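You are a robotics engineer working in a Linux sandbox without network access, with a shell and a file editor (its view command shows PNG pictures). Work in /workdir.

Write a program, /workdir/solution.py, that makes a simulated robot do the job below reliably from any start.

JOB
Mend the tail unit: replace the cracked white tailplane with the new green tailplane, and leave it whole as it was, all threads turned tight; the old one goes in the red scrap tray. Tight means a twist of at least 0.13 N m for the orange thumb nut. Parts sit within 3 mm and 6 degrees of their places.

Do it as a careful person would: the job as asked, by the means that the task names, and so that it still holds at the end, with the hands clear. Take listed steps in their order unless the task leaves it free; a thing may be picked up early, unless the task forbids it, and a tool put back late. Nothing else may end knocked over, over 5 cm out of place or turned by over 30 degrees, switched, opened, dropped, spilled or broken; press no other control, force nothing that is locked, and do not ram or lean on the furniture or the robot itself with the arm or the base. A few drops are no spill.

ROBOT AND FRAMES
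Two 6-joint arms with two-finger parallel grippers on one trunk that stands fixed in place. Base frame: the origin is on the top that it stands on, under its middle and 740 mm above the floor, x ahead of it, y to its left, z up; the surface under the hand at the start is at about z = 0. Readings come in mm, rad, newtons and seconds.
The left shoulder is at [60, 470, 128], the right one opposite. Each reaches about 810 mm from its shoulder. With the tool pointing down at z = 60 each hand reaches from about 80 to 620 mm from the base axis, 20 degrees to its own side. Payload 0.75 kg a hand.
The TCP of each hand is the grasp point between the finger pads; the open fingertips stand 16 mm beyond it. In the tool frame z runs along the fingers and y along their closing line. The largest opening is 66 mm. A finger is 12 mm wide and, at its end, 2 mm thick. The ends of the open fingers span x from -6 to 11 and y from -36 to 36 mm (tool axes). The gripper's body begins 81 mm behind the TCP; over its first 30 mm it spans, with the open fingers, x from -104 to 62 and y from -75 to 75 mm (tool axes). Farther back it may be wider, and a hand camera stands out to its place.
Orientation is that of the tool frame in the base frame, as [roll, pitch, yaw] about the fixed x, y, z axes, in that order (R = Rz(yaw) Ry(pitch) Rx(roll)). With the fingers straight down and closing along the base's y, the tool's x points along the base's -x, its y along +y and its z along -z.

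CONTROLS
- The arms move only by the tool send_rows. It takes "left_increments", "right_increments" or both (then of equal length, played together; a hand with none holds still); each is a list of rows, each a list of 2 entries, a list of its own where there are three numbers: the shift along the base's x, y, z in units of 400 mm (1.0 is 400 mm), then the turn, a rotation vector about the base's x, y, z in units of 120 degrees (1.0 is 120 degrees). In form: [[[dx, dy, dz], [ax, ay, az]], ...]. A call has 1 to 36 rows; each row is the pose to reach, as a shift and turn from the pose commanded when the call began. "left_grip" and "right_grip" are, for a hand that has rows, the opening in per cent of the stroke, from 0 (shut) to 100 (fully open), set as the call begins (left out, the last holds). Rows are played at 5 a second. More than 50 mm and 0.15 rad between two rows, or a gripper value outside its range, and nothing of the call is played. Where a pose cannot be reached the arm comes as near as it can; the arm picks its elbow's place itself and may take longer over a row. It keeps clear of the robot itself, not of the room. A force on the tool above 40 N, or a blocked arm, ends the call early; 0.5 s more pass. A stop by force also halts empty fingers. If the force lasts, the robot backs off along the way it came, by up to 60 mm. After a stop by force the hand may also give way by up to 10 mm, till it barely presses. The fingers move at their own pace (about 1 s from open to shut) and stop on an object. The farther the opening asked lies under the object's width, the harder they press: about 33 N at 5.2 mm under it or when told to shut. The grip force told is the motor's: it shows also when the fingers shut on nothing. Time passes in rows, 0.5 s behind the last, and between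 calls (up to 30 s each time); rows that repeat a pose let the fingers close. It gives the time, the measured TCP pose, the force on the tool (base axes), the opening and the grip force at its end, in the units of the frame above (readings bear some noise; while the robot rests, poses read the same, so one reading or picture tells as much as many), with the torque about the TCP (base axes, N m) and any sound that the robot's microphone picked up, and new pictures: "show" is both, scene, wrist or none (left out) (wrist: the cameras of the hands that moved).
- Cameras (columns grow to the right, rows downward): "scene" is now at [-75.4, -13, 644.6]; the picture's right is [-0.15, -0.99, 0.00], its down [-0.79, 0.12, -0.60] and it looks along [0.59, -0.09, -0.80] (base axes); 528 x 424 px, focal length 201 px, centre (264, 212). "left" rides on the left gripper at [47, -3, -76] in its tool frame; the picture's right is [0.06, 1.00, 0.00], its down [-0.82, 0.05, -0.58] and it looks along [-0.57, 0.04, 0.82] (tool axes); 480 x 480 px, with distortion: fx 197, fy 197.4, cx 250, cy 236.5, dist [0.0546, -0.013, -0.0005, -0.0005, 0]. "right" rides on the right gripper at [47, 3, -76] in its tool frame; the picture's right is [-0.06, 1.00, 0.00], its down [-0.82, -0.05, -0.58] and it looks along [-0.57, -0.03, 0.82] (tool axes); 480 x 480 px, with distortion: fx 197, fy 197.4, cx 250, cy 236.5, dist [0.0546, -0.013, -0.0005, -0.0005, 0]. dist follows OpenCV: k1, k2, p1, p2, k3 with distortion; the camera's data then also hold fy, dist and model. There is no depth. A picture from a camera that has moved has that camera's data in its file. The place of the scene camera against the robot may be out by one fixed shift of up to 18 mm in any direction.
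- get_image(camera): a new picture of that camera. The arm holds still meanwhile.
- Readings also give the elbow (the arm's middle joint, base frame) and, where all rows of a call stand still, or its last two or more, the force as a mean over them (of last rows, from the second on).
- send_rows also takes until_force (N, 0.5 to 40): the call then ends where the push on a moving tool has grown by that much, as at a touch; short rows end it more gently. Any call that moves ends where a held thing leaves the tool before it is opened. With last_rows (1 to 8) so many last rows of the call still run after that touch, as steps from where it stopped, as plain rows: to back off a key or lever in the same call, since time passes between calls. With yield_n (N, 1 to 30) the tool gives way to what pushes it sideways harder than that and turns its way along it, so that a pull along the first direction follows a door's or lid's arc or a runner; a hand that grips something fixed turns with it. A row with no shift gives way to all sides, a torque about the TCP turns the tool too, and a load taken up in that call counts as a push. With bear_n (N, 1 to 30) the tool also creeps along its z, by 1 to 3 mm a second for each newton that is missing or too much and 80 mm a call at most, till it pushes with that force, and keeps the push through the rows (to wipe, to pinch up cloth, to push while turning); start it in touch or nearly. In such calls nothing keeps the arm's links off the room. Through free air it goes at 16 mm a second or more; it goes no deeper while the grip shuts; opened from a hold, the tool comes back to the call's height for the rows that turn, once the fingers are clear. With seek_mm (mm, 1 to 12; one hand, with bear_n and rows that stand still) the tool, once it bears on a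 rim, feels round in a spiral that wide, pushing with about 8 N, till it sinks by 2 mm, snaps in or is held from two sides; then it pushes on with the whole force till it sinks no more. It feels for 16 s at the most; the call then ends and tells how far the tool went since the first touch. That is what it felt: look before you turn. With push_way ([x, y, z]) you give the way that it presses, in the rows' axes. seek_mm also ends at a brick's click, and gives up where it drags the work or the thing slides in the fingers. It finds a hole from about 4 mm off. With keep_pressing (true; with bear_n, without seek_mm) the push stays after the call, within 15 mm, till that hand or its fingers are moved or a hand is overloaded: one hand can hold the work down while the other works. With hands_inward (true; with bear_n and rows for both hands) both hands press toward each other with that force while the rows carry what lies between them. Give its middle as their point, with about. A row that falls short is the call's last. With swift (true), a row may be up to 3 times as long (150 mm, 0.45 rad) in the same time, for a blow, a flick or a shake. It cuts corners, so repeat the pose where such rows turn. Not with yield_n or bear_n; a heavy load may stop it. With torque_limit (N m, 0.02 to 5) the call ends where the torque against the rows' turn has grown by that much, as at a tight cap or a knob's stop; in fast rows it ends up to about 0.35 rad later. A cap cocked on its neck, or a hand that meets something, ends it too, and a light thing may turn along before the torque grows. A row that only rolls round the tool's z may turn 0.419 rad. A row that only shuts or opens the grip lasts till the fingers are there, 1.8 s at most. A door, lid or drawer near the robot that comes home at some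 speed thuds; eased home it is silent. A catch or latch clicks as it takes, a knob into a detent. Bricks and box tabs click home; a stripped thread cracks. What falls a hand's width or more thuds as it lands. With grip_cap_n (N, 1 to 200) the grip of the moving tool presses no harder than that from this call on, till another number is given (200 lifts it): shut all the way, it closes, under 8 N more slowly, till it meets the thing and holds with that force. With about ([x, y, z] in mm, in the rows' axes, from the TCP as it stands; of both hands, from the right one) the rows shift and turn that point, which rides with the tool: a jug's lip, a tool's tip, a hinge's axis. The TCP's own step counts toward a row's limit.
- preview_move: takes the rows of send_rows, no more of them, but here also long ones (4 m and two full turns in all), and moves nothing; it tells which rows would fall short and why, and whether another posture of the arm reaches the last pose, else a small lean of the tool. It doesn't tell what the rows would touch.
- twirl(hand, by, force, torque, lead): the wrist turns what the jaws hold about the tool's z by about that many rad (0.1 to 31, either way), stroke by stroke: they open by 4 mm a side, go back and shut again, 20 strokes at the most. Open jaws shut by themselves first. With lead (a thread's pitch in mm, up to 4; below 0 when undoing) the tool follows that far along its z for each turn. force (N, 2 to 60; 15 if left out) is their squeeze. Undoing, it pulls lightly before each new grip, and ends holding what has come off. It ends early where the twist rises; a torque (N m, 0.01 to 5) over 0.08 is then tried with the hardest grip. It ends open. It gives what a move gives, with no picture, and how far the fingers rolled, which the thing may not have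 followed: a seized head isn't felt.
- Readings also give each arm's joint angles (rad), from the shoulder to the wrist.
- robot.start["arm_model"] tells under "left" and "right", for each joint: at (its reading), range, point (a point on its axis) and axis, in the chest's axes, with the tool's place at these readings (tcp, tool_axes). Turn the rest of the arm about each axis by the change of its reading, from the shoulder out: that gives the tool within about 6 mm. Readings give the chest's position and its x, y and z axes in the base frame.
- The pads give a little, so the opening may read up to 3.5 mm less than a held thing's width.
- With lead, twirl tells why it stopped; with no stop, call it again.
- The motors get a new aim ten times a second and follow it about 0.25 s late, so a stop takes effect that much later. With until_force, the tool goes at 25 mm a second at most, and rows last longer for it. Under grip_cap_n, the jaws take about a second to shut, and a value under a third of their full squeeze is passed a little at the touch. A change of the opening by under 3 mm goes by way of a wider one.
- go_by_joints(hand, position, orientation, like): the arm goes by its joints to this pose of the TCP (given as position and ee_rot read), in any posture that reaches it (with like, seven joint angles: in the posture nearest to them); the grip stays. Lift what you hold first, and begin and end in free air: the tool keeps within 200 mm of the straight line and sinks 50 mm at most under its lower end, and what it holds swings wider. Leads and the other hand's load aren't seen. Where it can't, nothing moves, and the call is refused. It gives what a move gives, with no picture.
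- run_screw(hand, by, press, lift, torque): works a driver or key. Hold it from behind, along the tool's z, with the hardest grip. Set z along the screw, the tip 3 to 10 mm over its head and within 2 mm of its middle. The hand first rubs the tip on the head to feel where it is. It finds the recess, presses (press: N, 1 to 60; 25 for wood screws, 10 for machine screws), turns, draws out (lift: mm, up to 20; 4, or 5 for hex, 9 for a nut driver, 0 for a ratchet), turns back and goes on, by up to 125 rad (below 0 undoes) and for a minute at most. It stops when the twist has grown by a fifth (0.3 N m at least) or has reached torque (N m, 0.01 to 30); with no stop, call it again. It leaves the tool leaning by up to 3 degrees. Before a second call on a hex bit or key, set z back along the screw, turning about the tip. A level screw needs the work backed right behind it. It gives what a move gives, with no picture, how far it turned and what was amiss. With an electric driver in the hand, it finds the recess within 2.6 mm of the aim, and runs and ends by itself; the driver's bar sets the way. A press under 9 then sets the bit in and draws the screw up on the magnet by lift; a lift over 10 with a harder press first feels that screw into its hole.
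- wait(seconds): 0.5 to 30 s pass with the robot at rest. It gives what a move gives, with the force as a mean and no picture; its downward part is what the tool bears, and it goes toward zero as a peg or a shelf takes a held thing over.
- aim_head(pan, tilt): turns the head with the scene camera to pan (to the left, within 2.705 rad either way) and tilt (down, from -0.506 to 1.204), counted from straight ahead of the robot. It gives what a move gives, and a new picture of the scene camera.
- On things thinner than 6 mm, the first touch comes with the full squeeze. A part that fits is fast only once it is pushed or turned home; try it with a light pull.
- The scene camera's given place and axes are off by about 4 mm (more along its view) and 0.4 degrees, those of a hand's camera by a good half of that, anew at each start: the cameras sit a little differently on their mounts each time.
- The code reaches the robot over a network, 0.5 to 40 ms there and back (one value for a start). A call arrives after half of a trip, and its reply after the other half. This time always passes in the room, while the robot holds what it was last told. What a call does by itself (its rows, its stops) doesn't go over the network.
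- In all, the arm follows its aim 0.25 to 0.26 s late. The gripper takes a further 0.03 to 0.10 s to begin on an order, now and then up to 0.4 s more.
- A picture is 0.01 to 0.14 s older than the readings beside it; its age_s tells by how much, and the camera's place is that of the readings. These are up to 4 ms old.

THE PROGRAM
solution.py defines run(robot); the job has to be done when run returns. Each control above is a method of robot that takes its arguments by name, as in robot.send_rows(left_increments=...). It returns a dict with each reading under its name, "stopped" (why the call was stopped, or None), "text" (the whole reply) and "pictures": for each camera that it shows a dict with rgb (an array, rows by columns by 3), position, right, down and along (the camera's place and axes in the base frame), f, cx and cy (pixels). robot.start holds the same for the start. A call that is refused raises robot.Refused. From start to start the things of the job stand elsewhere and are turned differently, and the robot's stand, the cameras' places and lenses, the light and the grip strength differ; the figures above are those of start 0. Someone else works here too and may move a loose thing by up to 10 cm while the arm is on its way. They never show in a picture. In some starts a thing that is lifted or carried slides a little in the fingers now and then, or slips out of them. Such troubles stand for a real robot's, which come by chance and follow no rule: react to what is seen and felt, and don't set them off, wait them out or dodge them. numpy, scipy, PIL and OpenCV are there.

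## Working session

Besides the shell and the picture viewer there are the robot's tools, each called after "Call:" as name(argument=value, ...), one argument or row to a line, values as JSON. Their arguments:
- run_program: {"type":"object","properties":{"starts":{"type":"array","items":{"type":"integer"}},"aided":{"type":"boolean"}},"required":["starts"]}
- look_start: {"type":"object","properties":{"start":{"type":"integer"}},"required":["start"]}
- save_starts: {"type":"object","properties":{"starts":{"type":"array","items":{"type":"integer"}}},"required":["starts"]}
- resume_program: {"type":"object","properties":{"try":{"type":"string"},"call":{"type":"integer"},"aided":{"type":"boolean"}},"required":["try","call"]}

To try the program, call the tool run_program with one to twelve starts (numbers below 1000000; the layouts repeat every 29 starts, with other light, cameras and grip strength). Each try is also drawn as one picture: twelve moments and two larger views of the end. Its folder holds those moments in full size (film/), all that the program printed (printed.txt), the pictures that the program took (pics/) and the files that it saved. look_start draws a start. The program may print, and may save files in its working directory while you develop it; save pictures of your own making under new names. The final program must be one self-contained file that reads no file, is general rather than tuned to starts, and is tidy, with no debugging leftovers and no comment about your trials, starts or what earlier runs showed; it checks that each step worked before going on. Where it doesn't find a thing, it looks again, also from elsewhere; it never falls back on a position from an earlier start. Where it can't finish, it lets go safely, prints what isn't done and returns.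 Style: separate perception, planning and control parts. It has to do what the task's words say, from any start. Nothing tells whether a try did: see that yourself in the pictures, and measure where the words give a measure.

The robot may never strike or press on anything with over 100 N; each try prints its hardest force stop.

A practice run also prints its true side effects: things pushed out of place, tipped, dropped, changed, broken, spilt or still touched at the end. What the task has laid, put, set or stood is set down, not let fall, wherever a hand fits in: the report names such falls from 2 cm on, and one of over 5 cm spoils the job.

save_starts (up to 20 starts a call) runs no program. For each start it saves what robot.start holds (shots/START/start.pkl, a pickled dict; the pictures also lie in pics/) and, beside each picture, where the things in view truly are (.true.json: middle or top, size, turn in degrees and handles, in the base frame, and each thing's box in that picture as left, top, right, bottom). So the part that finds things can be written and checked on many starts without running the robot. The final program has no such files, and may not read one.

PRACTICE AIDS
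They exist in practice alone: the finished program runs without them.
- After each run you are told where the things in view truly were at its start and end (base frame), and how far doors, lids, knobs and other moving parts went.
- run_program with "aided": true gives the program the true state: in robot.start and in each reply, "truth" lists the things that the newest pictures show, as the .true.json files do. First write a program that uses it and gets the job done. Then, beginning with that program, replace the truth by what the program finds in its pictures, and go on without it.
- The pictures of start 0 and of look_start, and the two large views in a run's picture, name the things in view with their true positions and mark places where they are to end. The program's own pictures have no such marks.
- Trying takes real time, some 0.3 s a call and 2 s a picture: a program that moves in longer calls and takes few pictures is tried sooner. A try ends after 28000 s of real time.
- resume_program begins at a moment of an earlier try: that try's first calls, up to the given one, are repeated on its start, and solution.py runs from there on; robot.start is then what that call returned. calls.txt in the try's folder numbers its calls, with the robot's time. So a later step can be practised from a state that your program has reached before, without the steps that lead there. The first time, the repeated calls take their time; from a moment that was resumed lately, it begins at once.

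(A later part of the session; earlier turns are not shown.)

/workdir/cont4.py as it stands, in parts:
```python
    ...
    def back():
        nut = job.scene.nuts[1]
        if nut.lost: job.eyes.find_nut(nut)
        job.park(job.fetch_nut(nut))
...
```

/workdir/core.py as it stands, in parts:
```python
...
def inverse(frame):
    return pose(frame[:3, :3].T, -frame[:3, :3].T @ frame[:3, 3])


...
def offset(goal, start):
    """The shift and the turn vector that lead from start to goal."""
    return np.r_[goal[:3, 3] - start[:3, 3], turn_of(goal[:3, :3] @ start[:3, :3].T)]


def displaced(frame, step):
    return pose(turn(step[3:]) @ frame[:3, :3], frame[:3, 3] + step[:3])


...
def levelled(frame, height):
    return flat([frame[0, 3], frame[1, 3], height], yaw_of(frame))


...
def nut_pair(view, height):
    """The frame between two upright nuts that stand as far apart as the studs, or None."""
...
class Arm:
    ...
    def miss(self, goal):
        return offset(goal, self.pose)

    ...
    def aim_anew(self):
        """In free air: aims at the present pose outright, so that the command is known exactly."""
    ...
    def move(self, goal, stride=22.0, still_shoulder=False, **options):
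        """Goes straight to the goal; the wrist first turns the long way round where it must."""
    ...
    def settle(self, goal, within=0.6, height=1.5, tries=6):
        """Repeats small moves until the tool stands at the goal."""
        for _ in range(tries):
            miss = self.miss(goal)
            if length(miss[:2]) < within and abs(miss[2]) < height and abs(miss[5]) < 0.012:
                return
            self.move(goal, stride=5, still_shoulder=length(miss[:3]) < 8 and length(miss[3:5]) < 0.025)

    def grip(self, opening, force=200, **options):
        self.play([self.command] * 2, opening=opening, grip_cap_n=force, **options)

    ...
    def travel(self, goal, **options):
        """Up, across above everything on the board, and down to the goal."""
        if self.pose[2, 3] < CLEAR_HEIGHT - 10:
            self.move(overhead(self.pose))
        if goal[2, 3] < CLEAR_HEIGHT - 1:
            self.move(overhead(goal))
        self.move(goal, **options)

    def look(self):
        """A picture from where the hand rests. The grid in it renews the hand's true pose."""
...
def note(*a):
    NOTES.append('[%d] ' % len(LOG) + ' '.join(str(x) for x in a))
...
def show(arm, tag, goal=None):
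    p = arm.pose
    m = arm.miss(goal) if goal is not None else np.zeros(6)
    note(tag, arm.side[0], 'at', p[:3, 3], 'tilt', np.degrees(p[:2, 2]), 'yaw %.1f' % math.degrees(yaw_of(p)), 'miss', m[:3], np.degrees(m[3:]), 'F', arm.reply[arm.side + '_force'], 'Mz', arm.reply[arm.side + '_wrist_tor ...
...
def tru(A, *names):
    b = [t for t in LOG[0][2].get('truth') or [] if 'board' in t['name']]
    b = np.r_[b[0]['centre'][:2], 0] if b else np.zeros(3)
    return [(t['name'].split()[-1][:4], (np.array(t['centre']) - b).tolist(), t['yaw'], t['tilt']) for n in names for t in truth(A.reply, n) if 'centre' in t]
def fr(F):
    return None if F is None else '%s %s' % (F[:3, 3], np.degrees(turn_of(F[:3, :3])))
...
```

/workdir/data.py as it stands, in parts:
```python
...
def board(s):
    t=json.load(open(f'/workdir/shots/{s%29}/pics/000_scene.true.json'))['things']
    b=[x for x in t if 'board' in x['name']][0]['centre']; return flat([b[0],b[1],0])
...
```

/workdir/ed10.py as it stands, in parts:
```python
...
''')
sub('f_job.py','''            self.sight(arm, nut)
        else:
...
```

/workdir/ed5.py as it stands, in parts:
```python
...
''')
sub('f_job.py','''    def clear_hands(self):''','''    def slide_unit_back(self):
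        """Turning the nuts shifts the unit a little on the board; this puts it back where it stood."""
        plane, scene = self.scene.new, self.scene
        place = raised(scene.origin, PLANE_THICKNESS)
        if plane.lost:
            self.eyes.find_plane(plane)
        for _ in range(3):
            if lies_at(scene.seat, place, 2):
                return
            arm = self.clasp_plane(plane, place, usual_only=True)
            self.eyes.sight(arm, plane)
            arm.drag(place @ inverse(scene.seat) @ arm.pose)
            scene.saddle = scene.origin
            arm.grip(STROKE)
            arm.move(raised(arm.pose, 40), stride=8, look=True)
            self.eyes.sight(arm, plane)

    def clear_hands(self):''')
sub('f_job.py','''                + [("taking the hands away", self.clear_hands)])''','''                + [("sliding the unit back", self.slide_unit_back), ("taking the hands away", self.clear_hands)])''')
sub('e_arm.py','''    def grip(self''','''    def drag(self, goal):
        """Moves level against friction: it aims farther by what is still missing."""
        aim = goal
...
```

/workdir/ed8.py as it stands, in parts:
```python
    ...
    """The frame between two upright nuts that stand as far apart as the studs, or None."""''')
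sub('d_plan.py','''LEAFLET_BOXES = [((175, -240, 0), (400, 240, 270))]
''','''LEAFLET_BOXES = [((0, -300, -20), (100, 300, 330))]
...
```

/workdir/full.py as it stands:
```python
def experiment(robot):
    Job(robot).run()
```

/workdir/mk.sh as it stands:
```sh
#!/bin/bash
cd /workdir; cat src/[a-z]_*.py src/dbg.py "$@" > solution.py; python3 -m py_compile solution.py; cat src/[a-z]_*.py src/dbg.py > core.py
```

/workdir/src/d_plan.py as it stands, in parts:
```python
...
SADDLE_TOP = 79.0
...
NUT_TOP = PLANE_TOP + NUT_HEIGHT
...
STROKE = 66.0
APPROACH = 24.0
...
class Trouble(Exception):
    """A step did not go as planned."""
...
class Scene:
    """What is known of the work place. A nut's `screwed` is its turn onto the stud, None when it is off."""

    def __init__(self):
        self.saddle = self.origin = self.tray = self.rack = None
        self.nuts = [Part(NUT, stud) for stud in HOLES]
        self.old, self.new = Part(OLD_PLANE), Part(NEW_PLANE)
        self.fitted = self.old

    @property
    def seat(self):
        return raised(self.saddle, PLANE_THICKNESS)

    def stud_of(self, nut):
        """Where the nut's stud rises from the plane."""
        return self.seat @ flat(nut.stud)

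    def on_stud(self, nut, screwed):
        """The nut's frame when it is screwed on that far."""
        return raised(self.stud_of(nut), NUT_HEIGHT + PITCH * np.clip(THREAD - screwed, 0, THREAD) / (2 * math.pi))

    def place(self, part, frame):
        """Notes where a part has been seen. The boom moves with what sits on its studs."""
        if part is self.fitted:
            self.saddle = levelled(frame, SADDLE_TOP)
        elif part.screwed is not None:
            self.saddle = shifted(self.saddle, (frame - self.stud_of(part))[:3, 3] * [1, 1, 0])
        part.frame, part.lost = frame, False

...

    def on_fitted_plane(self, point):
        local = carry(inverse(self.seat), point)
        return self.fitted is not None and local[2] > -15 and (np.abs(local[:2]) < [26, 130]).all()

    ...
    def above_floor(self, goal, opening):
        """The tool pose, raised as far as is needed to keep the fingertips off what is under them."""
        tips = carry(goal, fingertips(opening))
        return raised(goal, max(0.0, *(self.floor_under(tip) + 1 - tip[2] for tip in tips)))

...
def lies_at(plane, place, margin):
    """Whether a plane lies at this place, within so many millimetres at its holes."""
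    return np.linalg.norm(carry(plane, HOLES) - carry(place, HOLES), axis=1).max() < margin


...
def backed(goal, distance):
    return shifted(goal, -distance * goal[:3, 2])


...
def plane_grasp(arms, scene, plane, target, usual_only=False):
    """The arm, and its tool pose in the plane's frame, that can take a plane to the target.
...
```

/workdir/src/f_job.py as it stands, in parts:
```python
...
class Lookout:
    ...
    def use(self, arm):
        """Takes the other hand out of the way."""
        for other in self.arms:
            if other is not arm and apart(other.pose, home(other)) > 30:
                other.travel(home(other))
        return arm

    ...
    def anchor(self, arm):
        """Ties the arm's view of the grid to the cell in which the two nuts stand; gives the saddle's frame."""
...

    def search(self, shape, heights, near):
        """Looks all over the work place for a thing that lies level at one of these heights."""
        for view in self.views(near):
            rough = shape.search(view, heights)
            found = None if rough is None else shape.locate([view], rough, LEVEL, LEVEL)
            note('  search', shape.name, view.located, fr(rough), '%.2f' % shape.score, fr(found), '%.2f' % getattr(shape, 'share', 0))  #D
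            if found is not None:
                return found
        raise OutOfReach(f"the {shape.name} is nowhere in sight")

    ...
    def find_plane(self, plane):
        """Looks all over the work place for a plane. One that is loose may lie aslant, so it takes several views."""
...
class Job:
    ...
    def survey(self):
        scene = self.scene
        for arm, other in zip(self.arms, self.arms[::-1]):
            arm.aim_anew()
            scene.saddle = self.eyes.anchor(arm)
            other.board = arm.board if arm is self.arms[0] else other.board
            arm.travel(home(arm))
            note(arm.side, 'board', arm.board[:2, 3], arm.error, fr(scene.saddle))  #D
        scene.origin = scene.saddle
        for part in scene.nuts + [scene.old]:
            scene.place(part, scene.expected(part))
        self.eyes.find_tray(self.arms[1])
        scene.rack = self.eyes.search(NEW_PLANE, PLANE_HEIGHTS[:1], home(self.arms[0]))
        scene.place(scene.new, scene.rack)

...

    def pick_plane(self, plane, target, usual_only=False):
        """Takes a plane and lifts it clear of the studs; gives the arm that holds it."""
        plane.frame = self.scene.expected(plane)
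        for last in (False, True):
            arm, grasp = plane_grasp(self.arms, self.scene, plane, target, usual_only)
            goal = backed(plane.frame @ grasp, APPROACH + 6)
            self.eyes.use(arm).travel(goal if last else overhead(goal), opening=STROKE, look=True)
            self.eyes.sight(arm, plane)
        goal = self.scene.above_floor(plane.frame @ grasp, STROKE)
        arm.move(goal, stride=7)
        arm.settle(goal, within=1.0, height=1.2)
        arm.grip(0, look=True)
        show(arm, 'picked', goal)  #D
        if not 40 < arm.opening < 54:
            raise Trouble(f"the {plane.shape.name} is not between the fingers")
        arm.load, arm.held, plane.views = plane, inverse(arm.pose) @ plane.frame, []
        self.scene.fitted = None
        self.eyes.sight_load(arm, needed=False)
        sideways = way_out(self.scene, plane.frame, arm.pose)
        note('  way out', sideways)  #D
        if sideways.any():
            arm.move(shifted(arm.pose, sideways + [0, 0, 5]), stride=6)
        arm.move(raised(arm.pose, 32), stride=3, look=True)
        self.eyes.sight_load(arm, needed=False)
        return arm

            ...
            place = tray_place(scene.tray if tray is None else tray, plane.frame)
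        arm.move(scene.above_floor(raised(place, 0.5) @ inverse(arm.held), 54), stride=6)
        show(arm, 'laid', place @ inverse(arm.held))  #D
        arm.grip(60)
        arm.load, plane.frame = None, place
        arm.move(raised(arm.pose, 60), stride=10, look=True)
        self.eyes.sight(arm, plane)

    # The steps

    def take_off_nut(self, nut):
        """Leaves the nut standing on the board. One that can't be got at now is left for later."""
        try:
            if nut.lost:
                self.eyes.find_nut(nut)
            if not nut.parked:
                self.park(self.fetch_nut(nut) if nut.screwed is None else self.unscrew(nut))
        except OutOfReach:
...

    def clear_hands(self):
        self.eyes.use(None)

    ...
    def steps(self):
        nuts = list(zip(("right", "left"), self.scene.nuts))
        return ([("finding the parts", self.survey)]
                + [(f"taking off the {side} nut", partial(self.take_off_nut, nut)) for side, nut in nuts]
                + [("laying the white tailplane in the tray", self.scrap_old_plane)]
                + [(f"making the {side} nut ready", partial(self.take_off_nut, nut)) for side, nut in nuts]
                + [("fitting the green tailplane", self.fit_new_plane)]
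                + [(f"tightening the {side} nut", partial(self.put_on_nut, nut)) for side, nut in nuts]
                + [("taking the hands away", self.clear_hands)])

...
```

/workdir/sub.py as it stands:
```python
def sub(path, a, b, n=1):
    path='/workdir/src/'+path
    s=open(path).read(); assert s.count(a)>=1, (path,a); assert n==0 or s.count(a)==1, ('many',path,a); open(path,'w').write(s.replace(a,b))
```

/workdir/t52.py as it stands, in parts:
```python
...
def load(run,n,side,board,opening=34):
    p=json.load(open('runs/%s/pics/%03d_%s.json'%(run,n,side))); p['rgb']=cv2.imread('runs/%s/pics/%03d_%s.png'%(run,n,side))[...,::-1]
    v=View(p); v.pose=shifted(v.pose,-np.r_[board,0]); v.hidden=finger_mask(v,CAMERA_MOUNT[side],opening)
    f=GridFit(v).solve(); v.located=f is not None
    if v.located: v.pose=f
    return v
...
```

View /workdir/tmp/s.png

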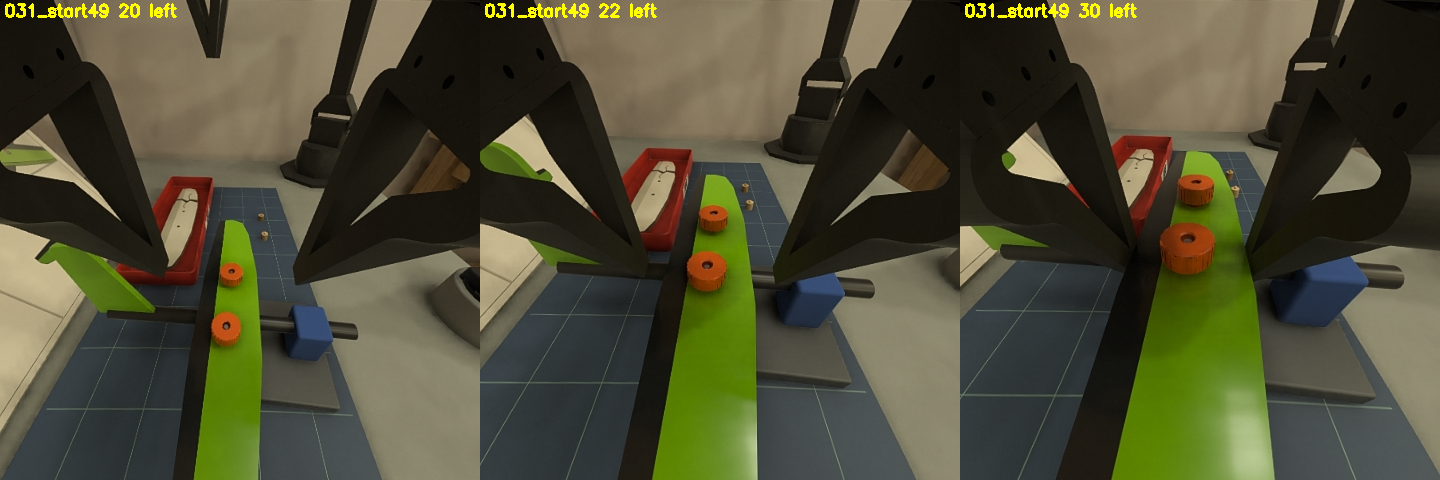

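```bash
cd /workdir && cp -r src old/src_v6 && cat > ed11.py <<'E'
from sub import sub
sub('f_job.py','''    def search(self, shape, heights, near):''','''    def sight_unit(self, arm):
        """Renews the saddle's frame from the two nuts on its studs."""
        pair = nut_pair(arm.look(), NUT_TOP) if arm.look().located else None
        note('  unit', fr(pair), tru(arm, 'nut', 'green', 'boom'))  #D
        if pair is None:
            raise Trouble("the two thumb nuts are not seen on their studs")
        self.scene.saddle = levelled(pair, SADDLE_TOP)

    def search(self, shape, heights, near):''')
sub('f_job.py','''        scene = self.scene
        for arm, other in zip(self.arms, self.arms[::-1]):
            arm.aim_anew()
            scene.saddle = self.eyes.anchor(arm)
''','''        scene, saddles = self.scene, []
        for arm, other in zip(self.arms, self.arms[::-1]):
            arm.aim_anew()
            saddles.append(self.eyes.anchor(arm))
''')
sub('f_job.py','''arm.board[:2, 3], arm.error, fr(scene.saddle))  #D
        scene.origin = scene.saddle
''','''arm.board[:2, 3], arm.error, fr(saddles[-1]))  #D
        scene.origin = scene.saddle = displaced(saddles[1], offset(*saddles) / 2)
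''')
sub('f_job.py','''    def pick_plane(self, plane, target, usual_only=False):''','''    def clasp_plane(self, arm, plane, goal):
        arm.move(goal, stride=7)
        arm.settle(goal, within=1.0, height=1.2)
        arm.grip(0, look=True)
        show(arm, 'picked', goal)  #D
        if not 40 < arm.opening < 54:
            raise Trouble(f"the {plane.shape.name} is not between the fingers")

    def pick_plane(self, plane, target, usual_only=False):''')
sub('f_job.py','''        goal = self.scene.above_floor(plane.frame @ grasp, STROKE)
        arm.move(goal, stride=7)
        arm.settle(goal, within=1.0, height=1.2)
        arm.grip(0, look=True)
        show(arm, 'picked', goal)  #D
        if not 40 < arm.opening < 54:
            raise Trouble(f"the {plane.shape.name} is not between the fingers")
''','''        self.clasp_plane(arm, plane, self.scene.above_floor(plane.frame @ grasp, STROKE))
''')
sub('f_job.py','''    # The steps
''','''    def drag_unit(self, arm):
        """Slides the held unit to where it first stood. Against friction, the hand aims farther by what is missing."""
        scene, aim = self.scene, arm.pose
        for share in [1.0] + [0.6] * 7:
            self.eyes.sight_unit(arm)
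            if lies_at(scene.saddle, scene.origin, 0.7):
                return
            aim = displaced(aim, share * arm.miss(scene.origin @ inverse(scene.saddle) @ arm.pose))
            arm.move(aim, stride=2, still_shoulder=True, look=True)
            show(arm, 'drag', aim)  #D

    # The steps
''')
sub('f_job.py','''    def clear_hands(self):''','''    def slide_unit_back(self):
        """Turning the nuts shifts the whole unit a little on the board; this puts it back."""
        plane, scene = self.scene.new, self.scene
        if plane.lost:
            self.eyes.find_plane(plane)
        plane.frame = scene.seat
        arm, grasp = plane_grasp(self.arms, scene, plane, scene.seat, usual_only=True)
        self.eyes.use(arm).travel(backed(scene.seat @ grasp, APPROACH + 6), opening=STROKE, look=True)
        self.eyes.sight_unit(arm)
        for _ in range(3):
            if scene.in_place:
                break
            self.clasp_plane(arm, plane, scene.seat @ grasp)
            self.drag_unit(arm)
            arm.grip(STROKE)
            arm.move(backed(arm.pose, APPROACH + 6), stride=8, look=True)
            self.eyes.sight_unit(arm)
        if not scene.in_place:
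            raise Trouble("the tail unit does not slide back")

    def clear_hands(self):''')
sub('f_job.py','''                + [("taking the hands away", self.clear_hands)])''','''                + [("sliding the unit back", self.slide_unit_back), ("taking the hands away", self.clear_hands)])''')
sub('d_plan.py','''    def on_fitted_plane(self, point):''','''    @property
    def in_place(self):
        """Whether the unit stands where it first stood. If it is far off, someone has given it a new place."""
        return lies_at(self.saddle, self.origin, 1.5) or not lies_at(self.saddle, self.origin, 30)

    def on_fitted_plane(self, point):''')
E
python3 ed11.py && ./mk.sh full.py && grep -h " board \[" runs/036_start6*/notes.txt | sed 's/\[ *[-0-9. e]*\] \[\([^]]*\)\]/ /' | cut -c1-120
```

```text
[5] left board   [-19.79  -1.03  79.  ] [0.   0.   0.02]
[8] right board   [-20.18  -0.68  79.  ] [ 0.  0. -0.]
[4] left board   [-19.77  -1.34  79.  ] [ 0.    0.   -0.98]
[7] right board   [-20.1   -0.57  79.  ] [0.   0.   0.05]
[4] left board   [-20.4   -0.63  79.  ] [0.   0.   0.07]
[7] right board   [-20.1   -0.57  79.  ] [ 0.    0.   -0.05]
[5] left board   [-20.07  -0.71  79.  ] [ 0.    0.   -0.01]
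[9] right board   [-20.08  -0.75  79.  ] [0.   0.   0.15]
```

Call:
run_program(
  starts=[119,120,129,49],
  aided=true,
)

```text
start 119: the program ran to its end; ended at 681 s after 336 calls; force stops 0; side effects: none; picture: runs/040_start119/film.png
truly, at the start (base frame, mm): new green tailplane middle [395.0, 200.0, 33.0], turned -90.0 degrees; orange thumb nut middle [320.0, -24.0, 93.0], turned -90.0 degrees; orange thumb nut middle [320.0, -76.0, 93.0], turned -90.0 degrees; cracked white tailplane middle [320.0, -50.0, 82.0], turned -90.0 degrees; tail scrap top [415.0, -285.0, 13.0], turned -90.0 degrees; tail boom middle [326.0, -50.0, 78.0], turned -90.0 degrees; red scrap tray middle [415.0, -285.0, 24.0], turned -90.0 degrees; tail repair board middle [340.0, -50.0, 15.0], turned -90.0 degrees; tail leaflet middle [598.0, -34.0, 133.0], turned -92.0 degrees
truly, at the end (base frame, mm): new green tailplane middle [320.0, -48.0, 82.0], turned -89.0 degrees; orange thumb nut middle [320.0, -23.0, 93.0], turned 160.0 degrees; orange thumb nut middle [320.0, -75.0, 93.0], turned 81.0 degrees; cracked white tailplane middle [415.0, -283.0, 17.0], turned -90.0 degrees; tail scrap top [415.0, -284.0, 13.0], turned -90.0 degrees; red scrap tray middle [415.0, -284.0, 24.0], turned -90.0 degrees; tail boom middle [326.0, -49.0, 78.0], turned -90.0 degrees; tail repair board middle [340.0, -49.0, 15.0], turned -90.0 degrees; tail leaflet middle [598.0, -34.0, 133.0], turned -92.0 degrees
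Trouble: the thumb nut is not where it was expected
The tail unit is mended.

start 120: the program ran to its end; ended at 654 s after 314 calls; force stops 0; side effects: none; picture: runs/040_start120/film.png
truly, at the start (base frame, mm): new green tailplane middle [395.0, 300.0, 33.0], turned -90.0 degrees; orange thumb nut middle [320.0, 76.0, 93.0], turned -90.0 degrees; orange thumb nut middle [320.0, 24.0, 93.0], turned -90.0 degrees; cracked white tailplane middle [320.0, 50.0, 82.0], turned -90.0 degrees; tail scrap top [415.0, -185.0, 13.0], turned -90.0 degrees; tail boom middle [326.0, 50.0, 78.0], turned -90.0 degrees; tail repair board middle [340.0, 50.0, 15.0], turned -90.0 degrees; red scrap tray middle [415.0, -185.0, 24.0], turned -90.0 degrees; tail leaflet middle [599.0, 86.0, 133.0], turned -90.0 degrees
truly, at the end (base frame, mm): new green tailplane middle [321.0, 50.0, 82.0], turned -89.0 degrees; orange thumb nut middle [321.0, 75.0, 93.0], turned -91.0 degrees; orange thumb nut middle [321.0, 23.0, 93.0], turned -89.0 degrees; cracked white tailplane middle [416.0, -187.0, 17.0], turned -90.0 degrees; tail scrap top [415.0, -186.0, 13.0], turned -90.0 degrees; red scrap tray middle [415.0, -186.0, 24.0], turned -90.0 degrees; tail boom middle [328.0, 49.0, 78.0], turned -90.0 degrees; tail repair board middle [340.0, 49.0, 15.0], turned -90.0 degrees; tail leaflet middle [599.0, 86.0, 133.0], turned -90.0 degrees
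The tail unit is mended.

start 129: the program ran to its end; ended at 746 s after 356 calls; force stops 0; side effects: none; picture: runs/040_start129/film.png
truly, at the start (base frame, mm): new green tailplane middle [345.0, 300.0, 33.0], turned -90.0 degrees; orange thumb nut middle [270.0, 76.0, 93.0], turned -90.0 degrees; orange thumb nut middle [270.0, 24.0, 93.0], turned -90.0 degrees; cracked white tailplane middle [270.0, 50.0, 82.0], turned -90.0 degrees; tail scrap top [365.0, -185.0, 13.0], turned -90.0 degrees; tail boom middle [276.0, 50.0, 78.0], turned -90.0 degrees; red scrap tray middle [365.0, -185.0, 24.0], turned -90.0 degrees; tail leaflet middle [553.0, 39.0, 133.0], turned -87.0 degrees; tail repair board middle [290.0, 50.0, 15.0], turned -90.0 degrees
truly, at the end (base frame, mm): new green tailplane middle [271.0, 50.0, 82.0], turned -90.0 degrees; orange thumb nut middle [271.0, 75.0, 93.0], turned -78.0 degrees; orange thumb nut middle [271.0, 23.0, 93.0], turned -67.0 degrees; cracked white tailplane middle [363.0, -184.0, 17.0], turned -90.0 degrees; tail scrap top [365.0, -186.0, 13.0], turned -90.0 degrees; red scrap tray middle [365.0, -186.0, 24.0], turned -90.0 degrees; tail boom middle [277.0, 49.0, 78.0], turned -90.0 degrees; tail repair board middle [290.0, 49.0, 15.0], turned -90.0 degrees; tail leaflet middle [553.0, 39.0, 133.0], turned -87.0 degrees
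Trouble: the tail unit does not slide back
The tail unit is mended.

start 49: the program ran to its end; ended at 761 s after 389 calls; force stops 0; side effects: none; picture: runs/040_start49/film.png
truly, at the start (base frame, mm): new green tailplane middle [395.0, 300.0, 33.0], turned -90.0 degrees; orange thumb nut middle [320.0, 76.0, 93.0], turned -90.0 degrees; orange thumb nut middle [320.0, 24.0, 93.0], turned -90.0 degrees; cracked white tailplane middle [320.0, 50.0, 82.0], turned -90.0 degrees; tail scrap top [415.0, -185.0, 13.0], turned -90.0 degrees; tail boom middle [326.0, 50.0, 78.0], turned -90.0 degrees; red scrap tray middle [415.0, -185.0, 24.0], turned -90.0 degrees; tail repair board middle [340.0, 50.0, 15.0], turned -90.0 degrees; tail leaflet middle [605.0, 22.0, 133.0], turned -87.0 degrees
truly, at the end (base frame, mm): new green tailplane middle [321.0, 50.0, 82.0], turned -90.0 degrees; orange thumb nut middle [321.0, 75.0, 93.0], turned -83.0 degrees; orange thumb nut middle [321.0, 23.0, 93.0], turned -121.0 degrees; cracked white tailplane middle [415.0, -186.0, 17.0], turned -90.0 degrees; tail scrap top [415.0, -186.0, 13.0], turned -90.0 degrees; red scrap tray middle [415.0, -186.0, 24.0], turned -90.0 degrees; tail boom middle [328.0, 49.0, 78.0], turned -90.0 degrees; tail repair board middle [340.0, 49.0, 15.0], turned -90.0 degrees; tail leaflet middle [605.0, 22.0, 133.0], turned -87.0 degrees
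The tail unit is mended.
```

```bash
cd /workdir && cat > dr.py <<'E'
import sys,glob,re,numpy as np,pickle
for d in sorted(sum([glob.glob('runs/'+a+'*') for a in sys.argv[1:]],[])):
    o=pickle.load(open(d+'/snaps.pkl','rb'))[0][1]['origin']; print(d[5:],'origin',o[:2,3].round(1))
    N=open(d+'/notes.txt').read().split('\n'); k=[i for i,l in enumerate(N) if ' unit [' in l or ' unit None' in l]
    if not k: continue
    for l in N[k[0]:]:
        m=re.search(r'unit \[(.*?)\] \[(.*?)\]',l)
        if m:
            p=np.array(m.group(1).split(),float); y=float(m.group(2).split()[2])
            t=re.findall(r"\('(\w+)', \[.*?\], (\S+?),",l); t=dict([(a+str(i if a=='nut' else ''),float(b)) for i,(a,b) in enumerate(t)])
            rel=[int((v-t['boom'])%360) for k_,v in t.items() if k_!='boom'] if 'boom' in t else ''
            print('   %s off %5.1f %5.1f yaw %4.1f'%(l.split()[0],p[0]-o[0,3],p[1]-o[1,3],y),rel,end=' ')
        m=re.search(r'(drag|picked) (\w) .*miss \[(.*?)\] \[(.*?)\] F (\[.*?\]) Mz (\S+)',l)
        if m: print('|',m.group(1),m.group(2),np.array(m.group(3).split(),float).round(1),m.group(4).split()[2],m.group(5),m.group(6))
        if 'TROUBLE' in l: print('TROUBLE')
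    print()
E
python3 dr.py 040 | cut -c1-170
```

```text
040_start119 origin [-20.3  -0.5]
   [309] off   4.0  -0.0 yaw  1.5 [250, 171, 1] | picked l [0.6 0.1 1.4] 0.18 [-3.2, 5.7, 1.8] 0.02
   [311] off   4.1   0.1 yaw  1.5 [250, 171, 1] | drag l [-3.8 -0.2 -0.3] -1.48 [4.1, -4.5, -2.8] 0.32
   [312] off   4.0   0.1 yaw  1.4 [250, 171, 1] | drag l [-5.7 -0.3 -0.3] -2.18 [7.8, -10.9, 2.0] 0.54
   [313] off   3.9   0.1 yaw  1.3 [250, 171, 1] | drag l [-7.2 -0.6 -0.4] -1.9 [7.6, -8.3, 0.9] 0.49
   [314] off   2.8   0.6 yaw  0.5 [250, 171, 1] | drag l [-6.7 -2.5 -0.5] -1.12 [4.3, -2.3, -4.0] 0.31
   [315] off   0.6   1.9 yaw -0.5 [250, 171, 1] | drag l [-7.1 -3.4 -0.3] -0.69 [5.5, -1.4, 1.0] 0.13
   [316] off   0.4   1.9 yaw -0.7 [250, 171, 1] | drag l [-7.5 -4.8 -0.3] -0.36 [5.1, 0.8, 5.8] -0.15
   [317] off   0.4   1.9 yaw -0.7 [250, 171, 1] | drag l [-7.6 -5.7 -0.2] 0.13 [6.5, -0.3, 6.9] -0.29
   [318] off   0.3   2.0 yaw -0.6 [250, 171, 1] | drag l [-7.9 -6.8 -0.2] 0.1 [4.2, 3.3, 2.4] -0.37
   [321] off   0.4   1.8 yaw -0.5 [250, 171, 1] | picked l [ 0.8 -0.9  1.2] -0.07 [0.3, 1.5, -0.1] 0.01
   [325] off   0.3   1.9 yaw -0.6 [250, 171, 1] | drag l [-0.8 -1.8 -0.2] 0.58 [1.2, 1.9, -0.7] -0.25
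   [326] off   0.4   2.0 yaw -0.5 [250, 171, 1] | drag l [-1.1 -3.  -0.1] 0.85 [3.2, -0.8, 7.3] -0.41
   [327] off   0.3   2.0 yaw -0.5 [250, 171, 1] | drag l [-1.4 -4.  -0.1] 1.16 [2.2, 1.5, 5.2] -0.45
   [328] off   0.3   1.8 yaw -0.6 [250, 171, 1] | drag l [-1.6 -5.  -0.1] 1.11 [-1.5, 7.9, -0.3] -0.53
   [329] off   0.3   1.8 yaw -0.6 [250, 171, 1] | drag l [-1.9 -5.9  0.2] 1.35 [1.8, 3.3, 7.5] -0.53
   [330] off   0.3   1.8 yaw -0.5 [250, 171, 1] | drag l [-2.  -6.6 -0. ] 1.31 [0.6, 6.1, 4.3] -0.55
   [331] off   0.4   1.7 yaw -0.4 [250, 171, 1] | drag l [-2.5 -7.6  0.1] 1.56 [1.2, 7.3, 4.3] -0.56
   [332] off   0.3   1.4 yaw -0.5 [250, 171, 1] | drag l [-2.5 -8.   0.4] 0.79 [-1.4, 8.9, 7.8] -0.37
   [335] off  -0.1   0.9 yaw  0.1 [250, 171, 1] 
040_start120 origin [-20.1  -0.6]
   [288] off   1.2   2.8 yaw  1.3 [0, 1, 2] | picked l [ 0.5  0.4 -0.2] 0.19 [-1.2, 1.4, 0.0] 0.07
   [291] off   1.5   2.9 yaw  1.2 [0, 1, 2] | drag l [-2.2 -2.1 -0.1] -0.47 [1.8, 0.9, 0.0] 0.01
   [292] off   1.9   1.7 yaw  0.4 [0, 1, 2] | drag l [-3.5 -2.8 -0.2] -0.44 [1.6, 2.0, -0.5] -0.03
   [293] off   2.0   1.3 yaw  0.2 [0, 1, 2] | drag l [-4.4 -3.3 -0.2] -0.63 [0.4, 4.1, 0.1] -0.06
   [294] off   1.9   1.1 yaw  0.1 [0, 1, 2] | drag l [-5.4 -3.7 -0.5] -0.7 [1.2, 3.9, 0.0] 0.03
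   [295] off   1.8   1.0 yaw  0.0 [0, 1, 2] | drag l [-6.6 -4.4 -0.2] -0.67 [4.1, 3.2, -0.6] -0.11
   [296] off   1.8   0.9 yaw  0.0 [0, 1, 2] | drag l [-7.6 -4.8 -0.2] -0.79 [5.5, 1.7, -0.4] -0.11
   [297] off   1.7   0.9 yaw  0.0 [359, 1, 2] | drag l [-8.6 -5.2 -0.3] -0.73 [4.4, 3.3, -0.8] 0.02
   [298] off   1.6   0.7 yaw -0.0 [359, 1, 2] | drag l [-9.4 -6.   0.1] -0.96 [6.2, 1.4, 0.0] -0.05
   [301] off   1.3   1.5 yaw  0.4 [0, 1, 2] | picked l [ 0.9 -0.4  1.1] 0.38 [-1.5, 0.3, 6.7] -0.01
   [303] off   1.3   1.8 yaw  0.2 [0, 1, 2] | drag l [-2.  -1.6  0.1] -0.34 [-0.9, 2.0, -3.8] 0.13
   [304] off   1.3   1.7 yaw  0.2 [0, 1, 2] | drag l [-2.8 -2.6  0.2] -0.47 [0.0, 3.8, -1.5] 0.01
   [305] off   1.4   1.6 yaw  0.2 [0, 1, 2] | drag l [-3.5 -3.4  0.2] -0.34 [0.9, 3.1, -1.2] -0.07
   [306] off   1.4   1.5 yaw  0.0 [0, 1, 2] | drag l [-4.4 -4.1  0.2] -0.42 [1.2, 5.2, -1.9] -0.17
   [307] off   1.4   1.3 yaw  0.1 [0, 1, 2] | drag l [-5.1 -4.4 -0. ] -0.29 [1.0, 4.6, -3.4] -0.14
   [308] off   1.3   0.9 yaw  0.0 [0, 1, 2] | drag l [-5.8 -4.9 -0.1] -0.24 [0.5, 5.8, -3.3] -0.17
   [309] off   1.2   0.4 yaw -0.1 [359, 1, 1] | drag l [-6.6 -5.  -0.1] -0.14 [3.4, 3.6, -1.0] -0.28
   [310] off   1.2   0.2 yaw -0.1 [359, 1, 1] | drag l [-7.  -4.9 -0. ] -0.21 [4.0, 3.1, -0.5] -0.25
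   [313] off   1.3   0.5 yaw -0.1 [359, 1, 1] 
040_start129 origin [-20.1  -0.6]
   [292] off   1.9   2.8 yaw  1.1 [12, 23, 0] | picked l [-0.6 -0.8 -0.3] 0.1 [-0.8, 2.4, 5.7] -0.09
   [300] off   1.9   2.9 yaw  1.0 [12, 23, 0] | drag l [-2.  -1.5 -0.5] -0.48 [0.6, 1.8, -3.7] -0.08
   [301] off   2.2   1.3 yaw  0.3 [12, 23, 0] | drag l [-3.3 -2.2 -0.4] -0.54 [0.1, 4.5, -5.3] -0.11
   [302] off   2.2   1.0 yaw  0.2 [12, 23, 0] | drag l [-4.5 -2.6 -0.4] -0.72 [1.7, 1.4, -3.7] -0.07
   [303] off   2.2   0.8 yaw  0.2 [12, 23, 0] | drag l [-5.6 -3.  -0.4] -0.87 [3.0, 0.4, -4.4] 0.14
   [304] off   2.1   0.8 yaw  0.2 [12, 23, 0] | drag l [-6.8 -3.8 -0.3] -1.08 [3.7, 3.1, -4.0] 0.05
   [305] off   2.0   1.0 yaw  0.2 [12, 23, 0] | drag l [-7.8 -4.2 -0.3] -1.13 [4.0, 2.7, -1.7] -0.05
   [306] off   2.0   0.9 yaw  0.2 [12, 23, 0] | drag l [-8.9 -4.7 -0.5] -1.35 [4.0, 3.5, -4.2] 0.23
   [307] off   1.8   0.6 yaw  0.2 [12, 23, 0] | drag l [-9.7 -5.1 -0.3] -1.33 [6.6, 0.7, -0.3] 0.09
   [310] off   1.7   1.4 yaw  0.6 [12, 23, 0] | picked l [-0.6 -0.4  0.6] -0.15 [0.3, 1.0, 6.7] 0.05
   [312] off   1.6   1.8 yaw  0.4 [11, 22, 359] | drag l [-1.4 -1.8 -0.1] -0.26 [-0.8, 2.8, 0.6] 0.04
   [313] off   1.7   1.7 yaw  0.4 [12, 23, 0] | drag l [-2.3 -2.6 -0.2] -0.64 [0.8, 2.4, 0.0] -0.01
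   [314] off   1.7   1.6 yaw  0.4 [12, 23, 0] | drag l [-3.2 -3.5 -0.2] -0.8 [0.8, 5.3, -1.6] -0.08
   [315] off   1.7   1.5 yaw  0.4 [12, 23, 0] | drag l [-4.  -4.3 -0.4] -0.87 [0.5, 4.9, -3.1] 0.06
   [316] off   1.6   1.0 yaw  0.3 [12, 23, 0] | drag l [-5.3 -4.2 -0.3] -0.84 [3.9, 2.8, 0.8] -0.16
   [317] off   1.8   0.7 yaw  0.1 [12, 23, 0] | drag l [-6.7 -3.6 -0.5] -0.63 [4.0, 2.8, -1.3] -0.17
   [318] off   1.8  -0.4 yaw -0.3 [11, 22, 359] | drag l [-7.  -4.  -0.5] -0.7 [3.7, 4.9, -0.2] -0.23
   [319] off   1.5   0.1 yaw -0.1 [12, 22, 0] | drag l [-7.6 -4.1 -0.3] -0.7 [6.0, 0.2, 0.3] -0.12
   [322] off   2.3  -1.4 yaw -0.9 [12, 22, 0] | picked l [-0.6  1.   0.2] 0.11 [-3.9, 6.1, 0.3] 0.1
   [324] off   2.5  -1.3 yaw -1.0 [12, 22, 0] | drag l [-2.6  1.3 -0.2] 1.01 [6.4, -7.8, 3.1] -0.36
   [325] off   2.4  -1.3 yaw -1.0 [12, 22, 0] | drag l [-4.   1.7 -0.2] 1.33 [6.9, -6.8, 2.9] -0.43
   [326] off   2.3  -0.9 yaw -0.8 [12, 23, 0] | drag l [-5.5  1.5 -0.1] 1.53 [8.9, -7.6, 5.3] -0.54
   [327] off   2.2  -0.6 yaw -0.6 [12, 23, 0] | drag l [-6.2  1.7 -0.2] 1.18 [9.0, -9.5, 3.7] -0.44
   [328] off   1.9   0.3 yaw -0.1 [12, 22, 0] | drag l [-7.2  0.4 -0.3] 0.84 [8.5, -6.1, 4.0] -0.38
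   [329] off   1.7   0.9 yaw  0.3 [12, 23, 0] | drag l [-8.  -0.2 -0.2] 0.57 [9.3, -8.7, 4.6] -0.29
   [330] off   1.7   1.1 yaw  0.4 [12, 23, 0] | drag l [-8.8 -1.1 -0.2] 0.07 [10.3, -7.4, 5.6] -0.22
   [331] off   1.5   1.2 yaw  0.5 [11, 22, 359] | drag l [-9.6 -1.9 -0.2] -0.34 [9.8, -4.8, 1.5] -0.01
   [334] off   1.5   1.2 yaw  0.6 [11, 22, 359] TROUBLE
   [343] off   1.5   1.3 yaw  0.6 [11, 22, 359] | picked l [-0.5 -0.4  0.9] -0.2 [1.5, 0.5, 8.2] -0.07
   [345] off   1.4   1.5 yaw  0.5 [11, 22, 359] | drag l [-1.1 -1.5 -0.1] -0.56 [-0.1, 4.9, -4.1] 0.02
   [346] off   1.4   1.4 yaw  0.5 [11, 22, 359] | drag l [-1.9 -2.2 -0. ] -0.76 [0.3, 3.0, -5.4] 0.13
   [347] off   1.4   1.3 yaw  0.5 [11, 22, 359] | drag l [-2.6 -2.6 -0.2] -1.06 [-0.4, 5.1, -6.9] 0.15
   [348] off   1.4   0.9 yaw  0.4 [12, 23, 0] | drag l [-3.6 -3.1 -0.2] -1.05 [-1.4, 5.4, -6.5] 0.15
   [349] off   1.4   0.4 yaw  0.2 [12, 23, 0] | drag l [-4.3 -2.9 -0.3] -1.15 [2.5, 3.2, -1.6] 0.13
   [350] off   1.4   0.0 yaw  0.1 [12, 23, 0] | drag l [-5.  -2.7 -0.4] -1.1 [1.7, 4.7, -1.1] 0.05
   [351] off   1.3  -0.1 yaw  0.0 [12, 22, 0] | drag l [-5.6 -2.6 -0.5] -1.21 [4.7, -1.9, -3.9] 0.32
   [352] off   1.2  -0.3 yaw  0.0 [12, 22, 0] | drag l [-6.4 -2.6 -0.2] -1.36 [8.3, -4.3, 2.8] 0.13
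   [355] off   1.3   0.4 yaw  0.1 [12, 23, 0] 
040_start49 origin [-20.2  -0.5]
   [351] off  16.3  -0.7 yaw -14.7 [7, 329, 0] | picked l [-0.4 -0.8  0.8] -0.05 [4.1, -4.7, 0.2] 0.16
   [354] off  16.3  -0.4 yaw -14.7 [8, 329, 0] | drag l [-11.7  -2.5   0.1] 3.6 [9.8, -2.8, 5.0] -0.82
   [355] off   9.9   3.8 yaw -6.0 [7, 328, 0] | drag l [-14.4  -5.7   1.3] 3.06 [11.4, -0.8, 6.9] -0.69
   [356] off   6.9   4.3 yaw -2.3 [7, 328, 359] | drag l [-16.3  -7.7   1.1] 1.9 [12.1, 3.8, 9.3] -0.55
   [357] off   4.9   4.3 yaw -0.2 [7, 328, 359] | drag l [-18.9 -10.4   1.4] 1.68 [12.2, 4.3, 9.8] -0.62
   [358] off   4.7   4.3 yaw -0.1 [7, 328, 0] | drag l [-21.4 -13.    1.4] 1.34 [10.5, 10.3, 9.5] -0.65
   [359] off   4.4   4.2 yaw  0.1 [7, 329, 0] | drag l [-23.4 -15.1   1.5] 0.78 [11.1, 10.4, 8.8] -0.59
   [360] off   3.9   4.1 yaw  0.4 [8, 329, 0] | drag l [-13.8  -8.    2.2] 0.64 [6.5, 2.9, 3.1] -0.09
   [361] off  -8.4  -5.3 yaw  0.2 [7, 329, 0] | drag l [-8.4 -5.   2.4] 1. [4.8, 1.8, 7.3] -0.18
   [364] off  -9.4  -4.3 yaw  1.0 [7, 328, 0] | picked l [ 0.3 -0.2  1.8] 0.1 [2.1, -4.4, 0.2] 0.06
   [366] off  -9.5  -4.0 yaw  0.9 [7, 328, 0] | drag l [ 2.9  0.6 -0.2] 0.29 [-2.7, 1.0, -1.5] 0.0
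   [367] off  -3.4  -1.1 yaw -0.4 [7, 328, 359] | drag l [ 4.6  1.4 -0. ] 0.5 [-5.7, 2.9, -0.4] -0.05
   [368] off  -3.2  -1.0 yaw -0.4 [7, 328, 359] | drag l [5.5 1.7 0.2] 0.66 [-5.9, 1.8, 0.5] -0.2
   [369] off  -2.2  -0.5 yaw -0.3 [7, 328, 0] | drag l [3.5 0.9 0. ] 0.39 [-6.3, 4.9, -3.2] -0.09
   [370] off   1.1   0.3 yaw -0.0 [7, 329, 0] | drag l [ 2.8  0.9 -0.1] 0.55 [-5.1, 2.1, -1.1] -0.25
   [371] off   1.3   0.2 yaw -0.0 [7, 329, 0] | drag l [ 1.9  0.7 -0.2] 0.38 [-5.2, 4.4, -0.8] -0.11
   [372] off   1.3   0.2 yaw -0.1 [7, 329, 0] | drag l [1.3 0.1 0.1] 0.36 [-3.4, 2.2, -4.0] 0.08
   [373] off   1.3   0.9 yaw  0.2 [7, 329, 0] | drag l [ 0.5 -0.4 -0. ] 0.12 [-3.6, 4.1, -0.9] -0.05
   [376] off   1.4   0.6 yaw  0.2 [7, 329, 0] | picked l [-0.  -0.8  0.3] 0.17 [-0.2, 1.4, 11.4] -0.05
   [378] off   1.4   0.9 yaw  0.1 [7, 329, 0] | drag l [-1.6 -1.   0.1] -0.34 [0.8, 1.2, -3.1] 0.09
   [379] off   1.4   0.8 yaw  0.1 [7, 329, 0] | drag l [-2.4 -1.4  0. ] -0.44 [2.0, 1.6, -2.7] 0.1
   [380] off   1.4   0.8 yaw  0.1 [7, 329, 0] | drag l [-3.1 -1.8  0.2] -0.43 [3.2, -0.3, 0.0] -0.03
   [381] off   1.3   0.7 yaw  0.1 [7, 329, 0] | drag l [-3.8 -2.3  0. ] -0.44 [3.9, 0.3, -2.4] 0.14
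   [382] off   1.3   0.8 yaw  0.1 [7, 329, 0] | drag l [-4.6 -2.8  0.1] -0.6 [1.8, 1.9, -4.1] 0.1
   [383] off   1.3   0.8 yaw  0.2 [7, 329, 0] | drag l [-5.2 -3.2  0.1] -0.76 [1.2, 3.1, -6.2] 0.13
   [384] off   1.2   0.7 yaw  0.1 [7, 329, 0] | drag l [-6.  -3.5  0.1] -0.69 [4.6, -1.2, -2.1] 0.12
   [385] off   1.2   0.7 yaw  0.1 [7, 329, 0] | drag l [-6.5 -4.   0. ] -0.83 [3.4, 2.5, -3.5] 0.02
   [388] off   1.2   0.6 yaw  0.2 [7, 329, 0] 
```

```bash
cd /workdir && awk -F'[][]' '$2>=225 && $2<=351' runs/040_start49/notes.txt | grep -v "load nut" | sed 's/  */ /g; s/\[ /[/g' | awk '/step/{printf "%s:%s ", $3,$4; s=1; next} {if(s)print ""; s=0; print}' | cut -c1-900 | sed 's/tilt.*miss/miss/' | cut -c1-700 | tail -32
```

```text
[252] height [-10.97 -25.18 98.97] [-0. -0. 0.02]
[252] see nut l [-10.77 -24.83 100. ] [-0. 0. 0.] d [0.9 -1.2 -0. ] share 1.00 ([-10.0, -25.0, 93.0], -135.0, 0)
[252] see green l [-4.58 1.06 86. ] [0. -0. -13.7] d [6.2 -0.1 -0. ] share 0.80 alt 0.61 0.80 ([-4.0, 1.0, 82.0], -104.0, 0)
[252] STEP DONE tightening the right nut [-4.63 0.43 79. ] [0. 0. -13.66] 497.5
[254] spot [-35.29 289.58 23. ] [0. 0. 0.] [np.float32(0.005)] ([-35.0, 289.0, 16.0], -48.0, 0)
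[254] nut grasp left [-35.29 289.71 26.5 ] yaw -0 lean [0. 0. -1.]
[256] spot [-35.29 289.55 23. ] [0. 0. 0.] [np.float32(0.007)] ([-35.0, 289.0, 16.0], -48.0, 0)
[258] picked l at [-36.07 289.37 25.89] miss [0.48 0.35 0.61] [-0.03 0.05 -0.03] F [-0.2, -0.2, 4.7] Mz 0.01 w 19.8 None t 511.9
[262] see boom l [1.24 25.67 86. ] [0. 0. -13.7] d [-0.3 -0. 0. ] share 1.00 ([2.0, -1.0, 78.0], -103.0, 0)
[265] hover l at [0.39 25.54 118.08] miss [0.01 0.24 -0.54] [0.14 0.06 0.06] F [1.3, -1.6, 1.1] Mz -0.02 w 19.8 None t 524.5
[266] probe 5.5 l at [0.62 25.53 111.85] miss [-0.22 0.25 5.69] [0.51 0.31 0.11] F [2.3, -3.6, 1.1] Mz 0.02 w 19.8 None t 526.6
[268] see nut l [1.36 25.5 104.8 ] [-0. 0. -13.7] d [0.1 -0.2 -0. ] share 1.00 ([2.0, 25.0, 98.0], -62.0, 0)
[270] clasp l at [1.1 26.25 108.84] miss [-0.57 -1.08 -0.54] [-0.63 -0.1 -0.11] F [-1.4, 2.4, 0.2] Mz -0.02 w 19.6 None t 533.9
[272] see nut l [1.68 25.18 104.06] [-0. -0. -13.7] d [0.3 -0.3 -0. ] share 1.00 ([2.0, 25.0, 97.0], -31.0, 0)
[275] clasp l at [1.75 24.77 108.19] miss [-0.91 0.09 -0.64] [-0.29 -0.35 -0.23] F [2.5, -3.5, 2.8] Mz 0.02 w 19.6 None t 546.5
[277] see nut l [1.84 25.07 103.32] [-0. 0. -13.7] d [0.2 -0.1 -0. ] share 1.00 ([2.0, 25.0, 96.0], -7.0, 0)
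[284] clasp l at [2.02 24.46 107.8 ] miss [-1.02 0.29 -0.98] [-0.41 -0.05 0.17] F [2.1, -3.0, 3.5] Mz -0.02 w 18.6 None t 562.9
[286] see nut l [2.06 24.87 102.58] [-0. 0. -13.7] d [0.2 -0.2 -0. ] share 1.00 ([3.0, 25.0, 96.0], 25.0, 0)
[293] clasp l at [2.29 23.92 108.23] miss [-1.07 0.62 -1.73] [-0.41 -0.14 -0. ] F [-1.3, 1.7, 0.1] Mz 0.03 w 19.8 None t 579.3
[295] see nut l [2.16 24.71 101.84] [-0. -0. -13.7] d [0.1 -0.2 -0. ] share 1.00 ([3.0, 24.0, 95.0], 54.0, 0)
[300] clasp l at [2.4 24.82 107.08] miss [-1.08 -0.44 -0.58] [-0.46 -0.22 -0.11] F [1.3, -0.8, -0.4] Mz 0.03 w 19.0 None t 593.9
[302] see nut l [2.24 24.82 101.11] [-0. 0. -13.7] d [0.1 0.1 -0. ] share 1.00 ([3.0, 24.0, 94.0], 76.0, 0)
[309] clasp l at [2.26 24.43 107.1 ] miss [-0.85 0.06 -0.6 ] [-0.66 -0.26 -0.05] F [-1.3, 1.8, -0.1] Mz -0.03 w 19.5 None t 609.7
[311] see nut l [2.31 24.62 100.38] [-0. 0. -13.7] d [0.1 -0.2 -0. ] share 1.00 ([3.0, 24.0, 93.0], 111.0, 0)
[318] clasp l at [2.32 24.3 107.41] miss [-0.84 -0.01 -0.91] [-0.37 -0.17 -0.18] F [1.9, -2.8, 4.2] Mz 0.01 w 19.8 None t 626.4
-2.80:0.03 -2.60:0.04 -2.40:0.03 -2.20:0.07 -2.00:0.03 -1.80:-0.01 -1.60:0.04 -1.40:0.06 -1.20:0.07 -1.00:0.06 -0.80:0.07 -0.60:0.04 -0.40:0.06 -0.20:0.02 0.00:0.05 0.20:0.07 0.40:0.17 0.45:0.17 0.50:0.19 0.55:0.21 0.60:0.16 0.65:0.15 0.70:0.12 0.75:-0.01 0.95:0.26 1.00:0.22 1.05:0.25 1.10:0.31 
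[348] height [2.51 23.56 99.21] [-0. 0. -13.66]
[348] see nut l [2.66 23.84 100. ] [-0. 0. -13.7] d [0.3 -0.8 -0. ] share 1.00 ([3.0, 23.0, 93.0], -98.0, 0)
[348] see green l [-3.65 -0.94 86. ] [0. -0. -15.1] d [-0.2 0.5 -0. ] share 0.75 alt 0.75 0.60 ([-3.0, -1.0, 82.0], -105.0, 0)
[348] STEP DONE tightening the left nut [-4.11 -1.26 79. ] [0. 0. -15.11] 673.0
[348] plane grasp left [0. 16. 0.] [119.66 119.66 -15.04] cost 0.00 crowd 0.0
[351] unit [-3.85 -1.18 100. ] [0. 0. -14.67] [('nut', [3.0, 23.0, 93.0], -98.0, 0), ('nut', [-10.0, -27.0, 93.0], -136.0, 0), ('tail', [-3.0, -1.0, 82.0], -105.0, 0), ('boom', [3.0, -4.0, 78.0], -105.0, 0)]
```

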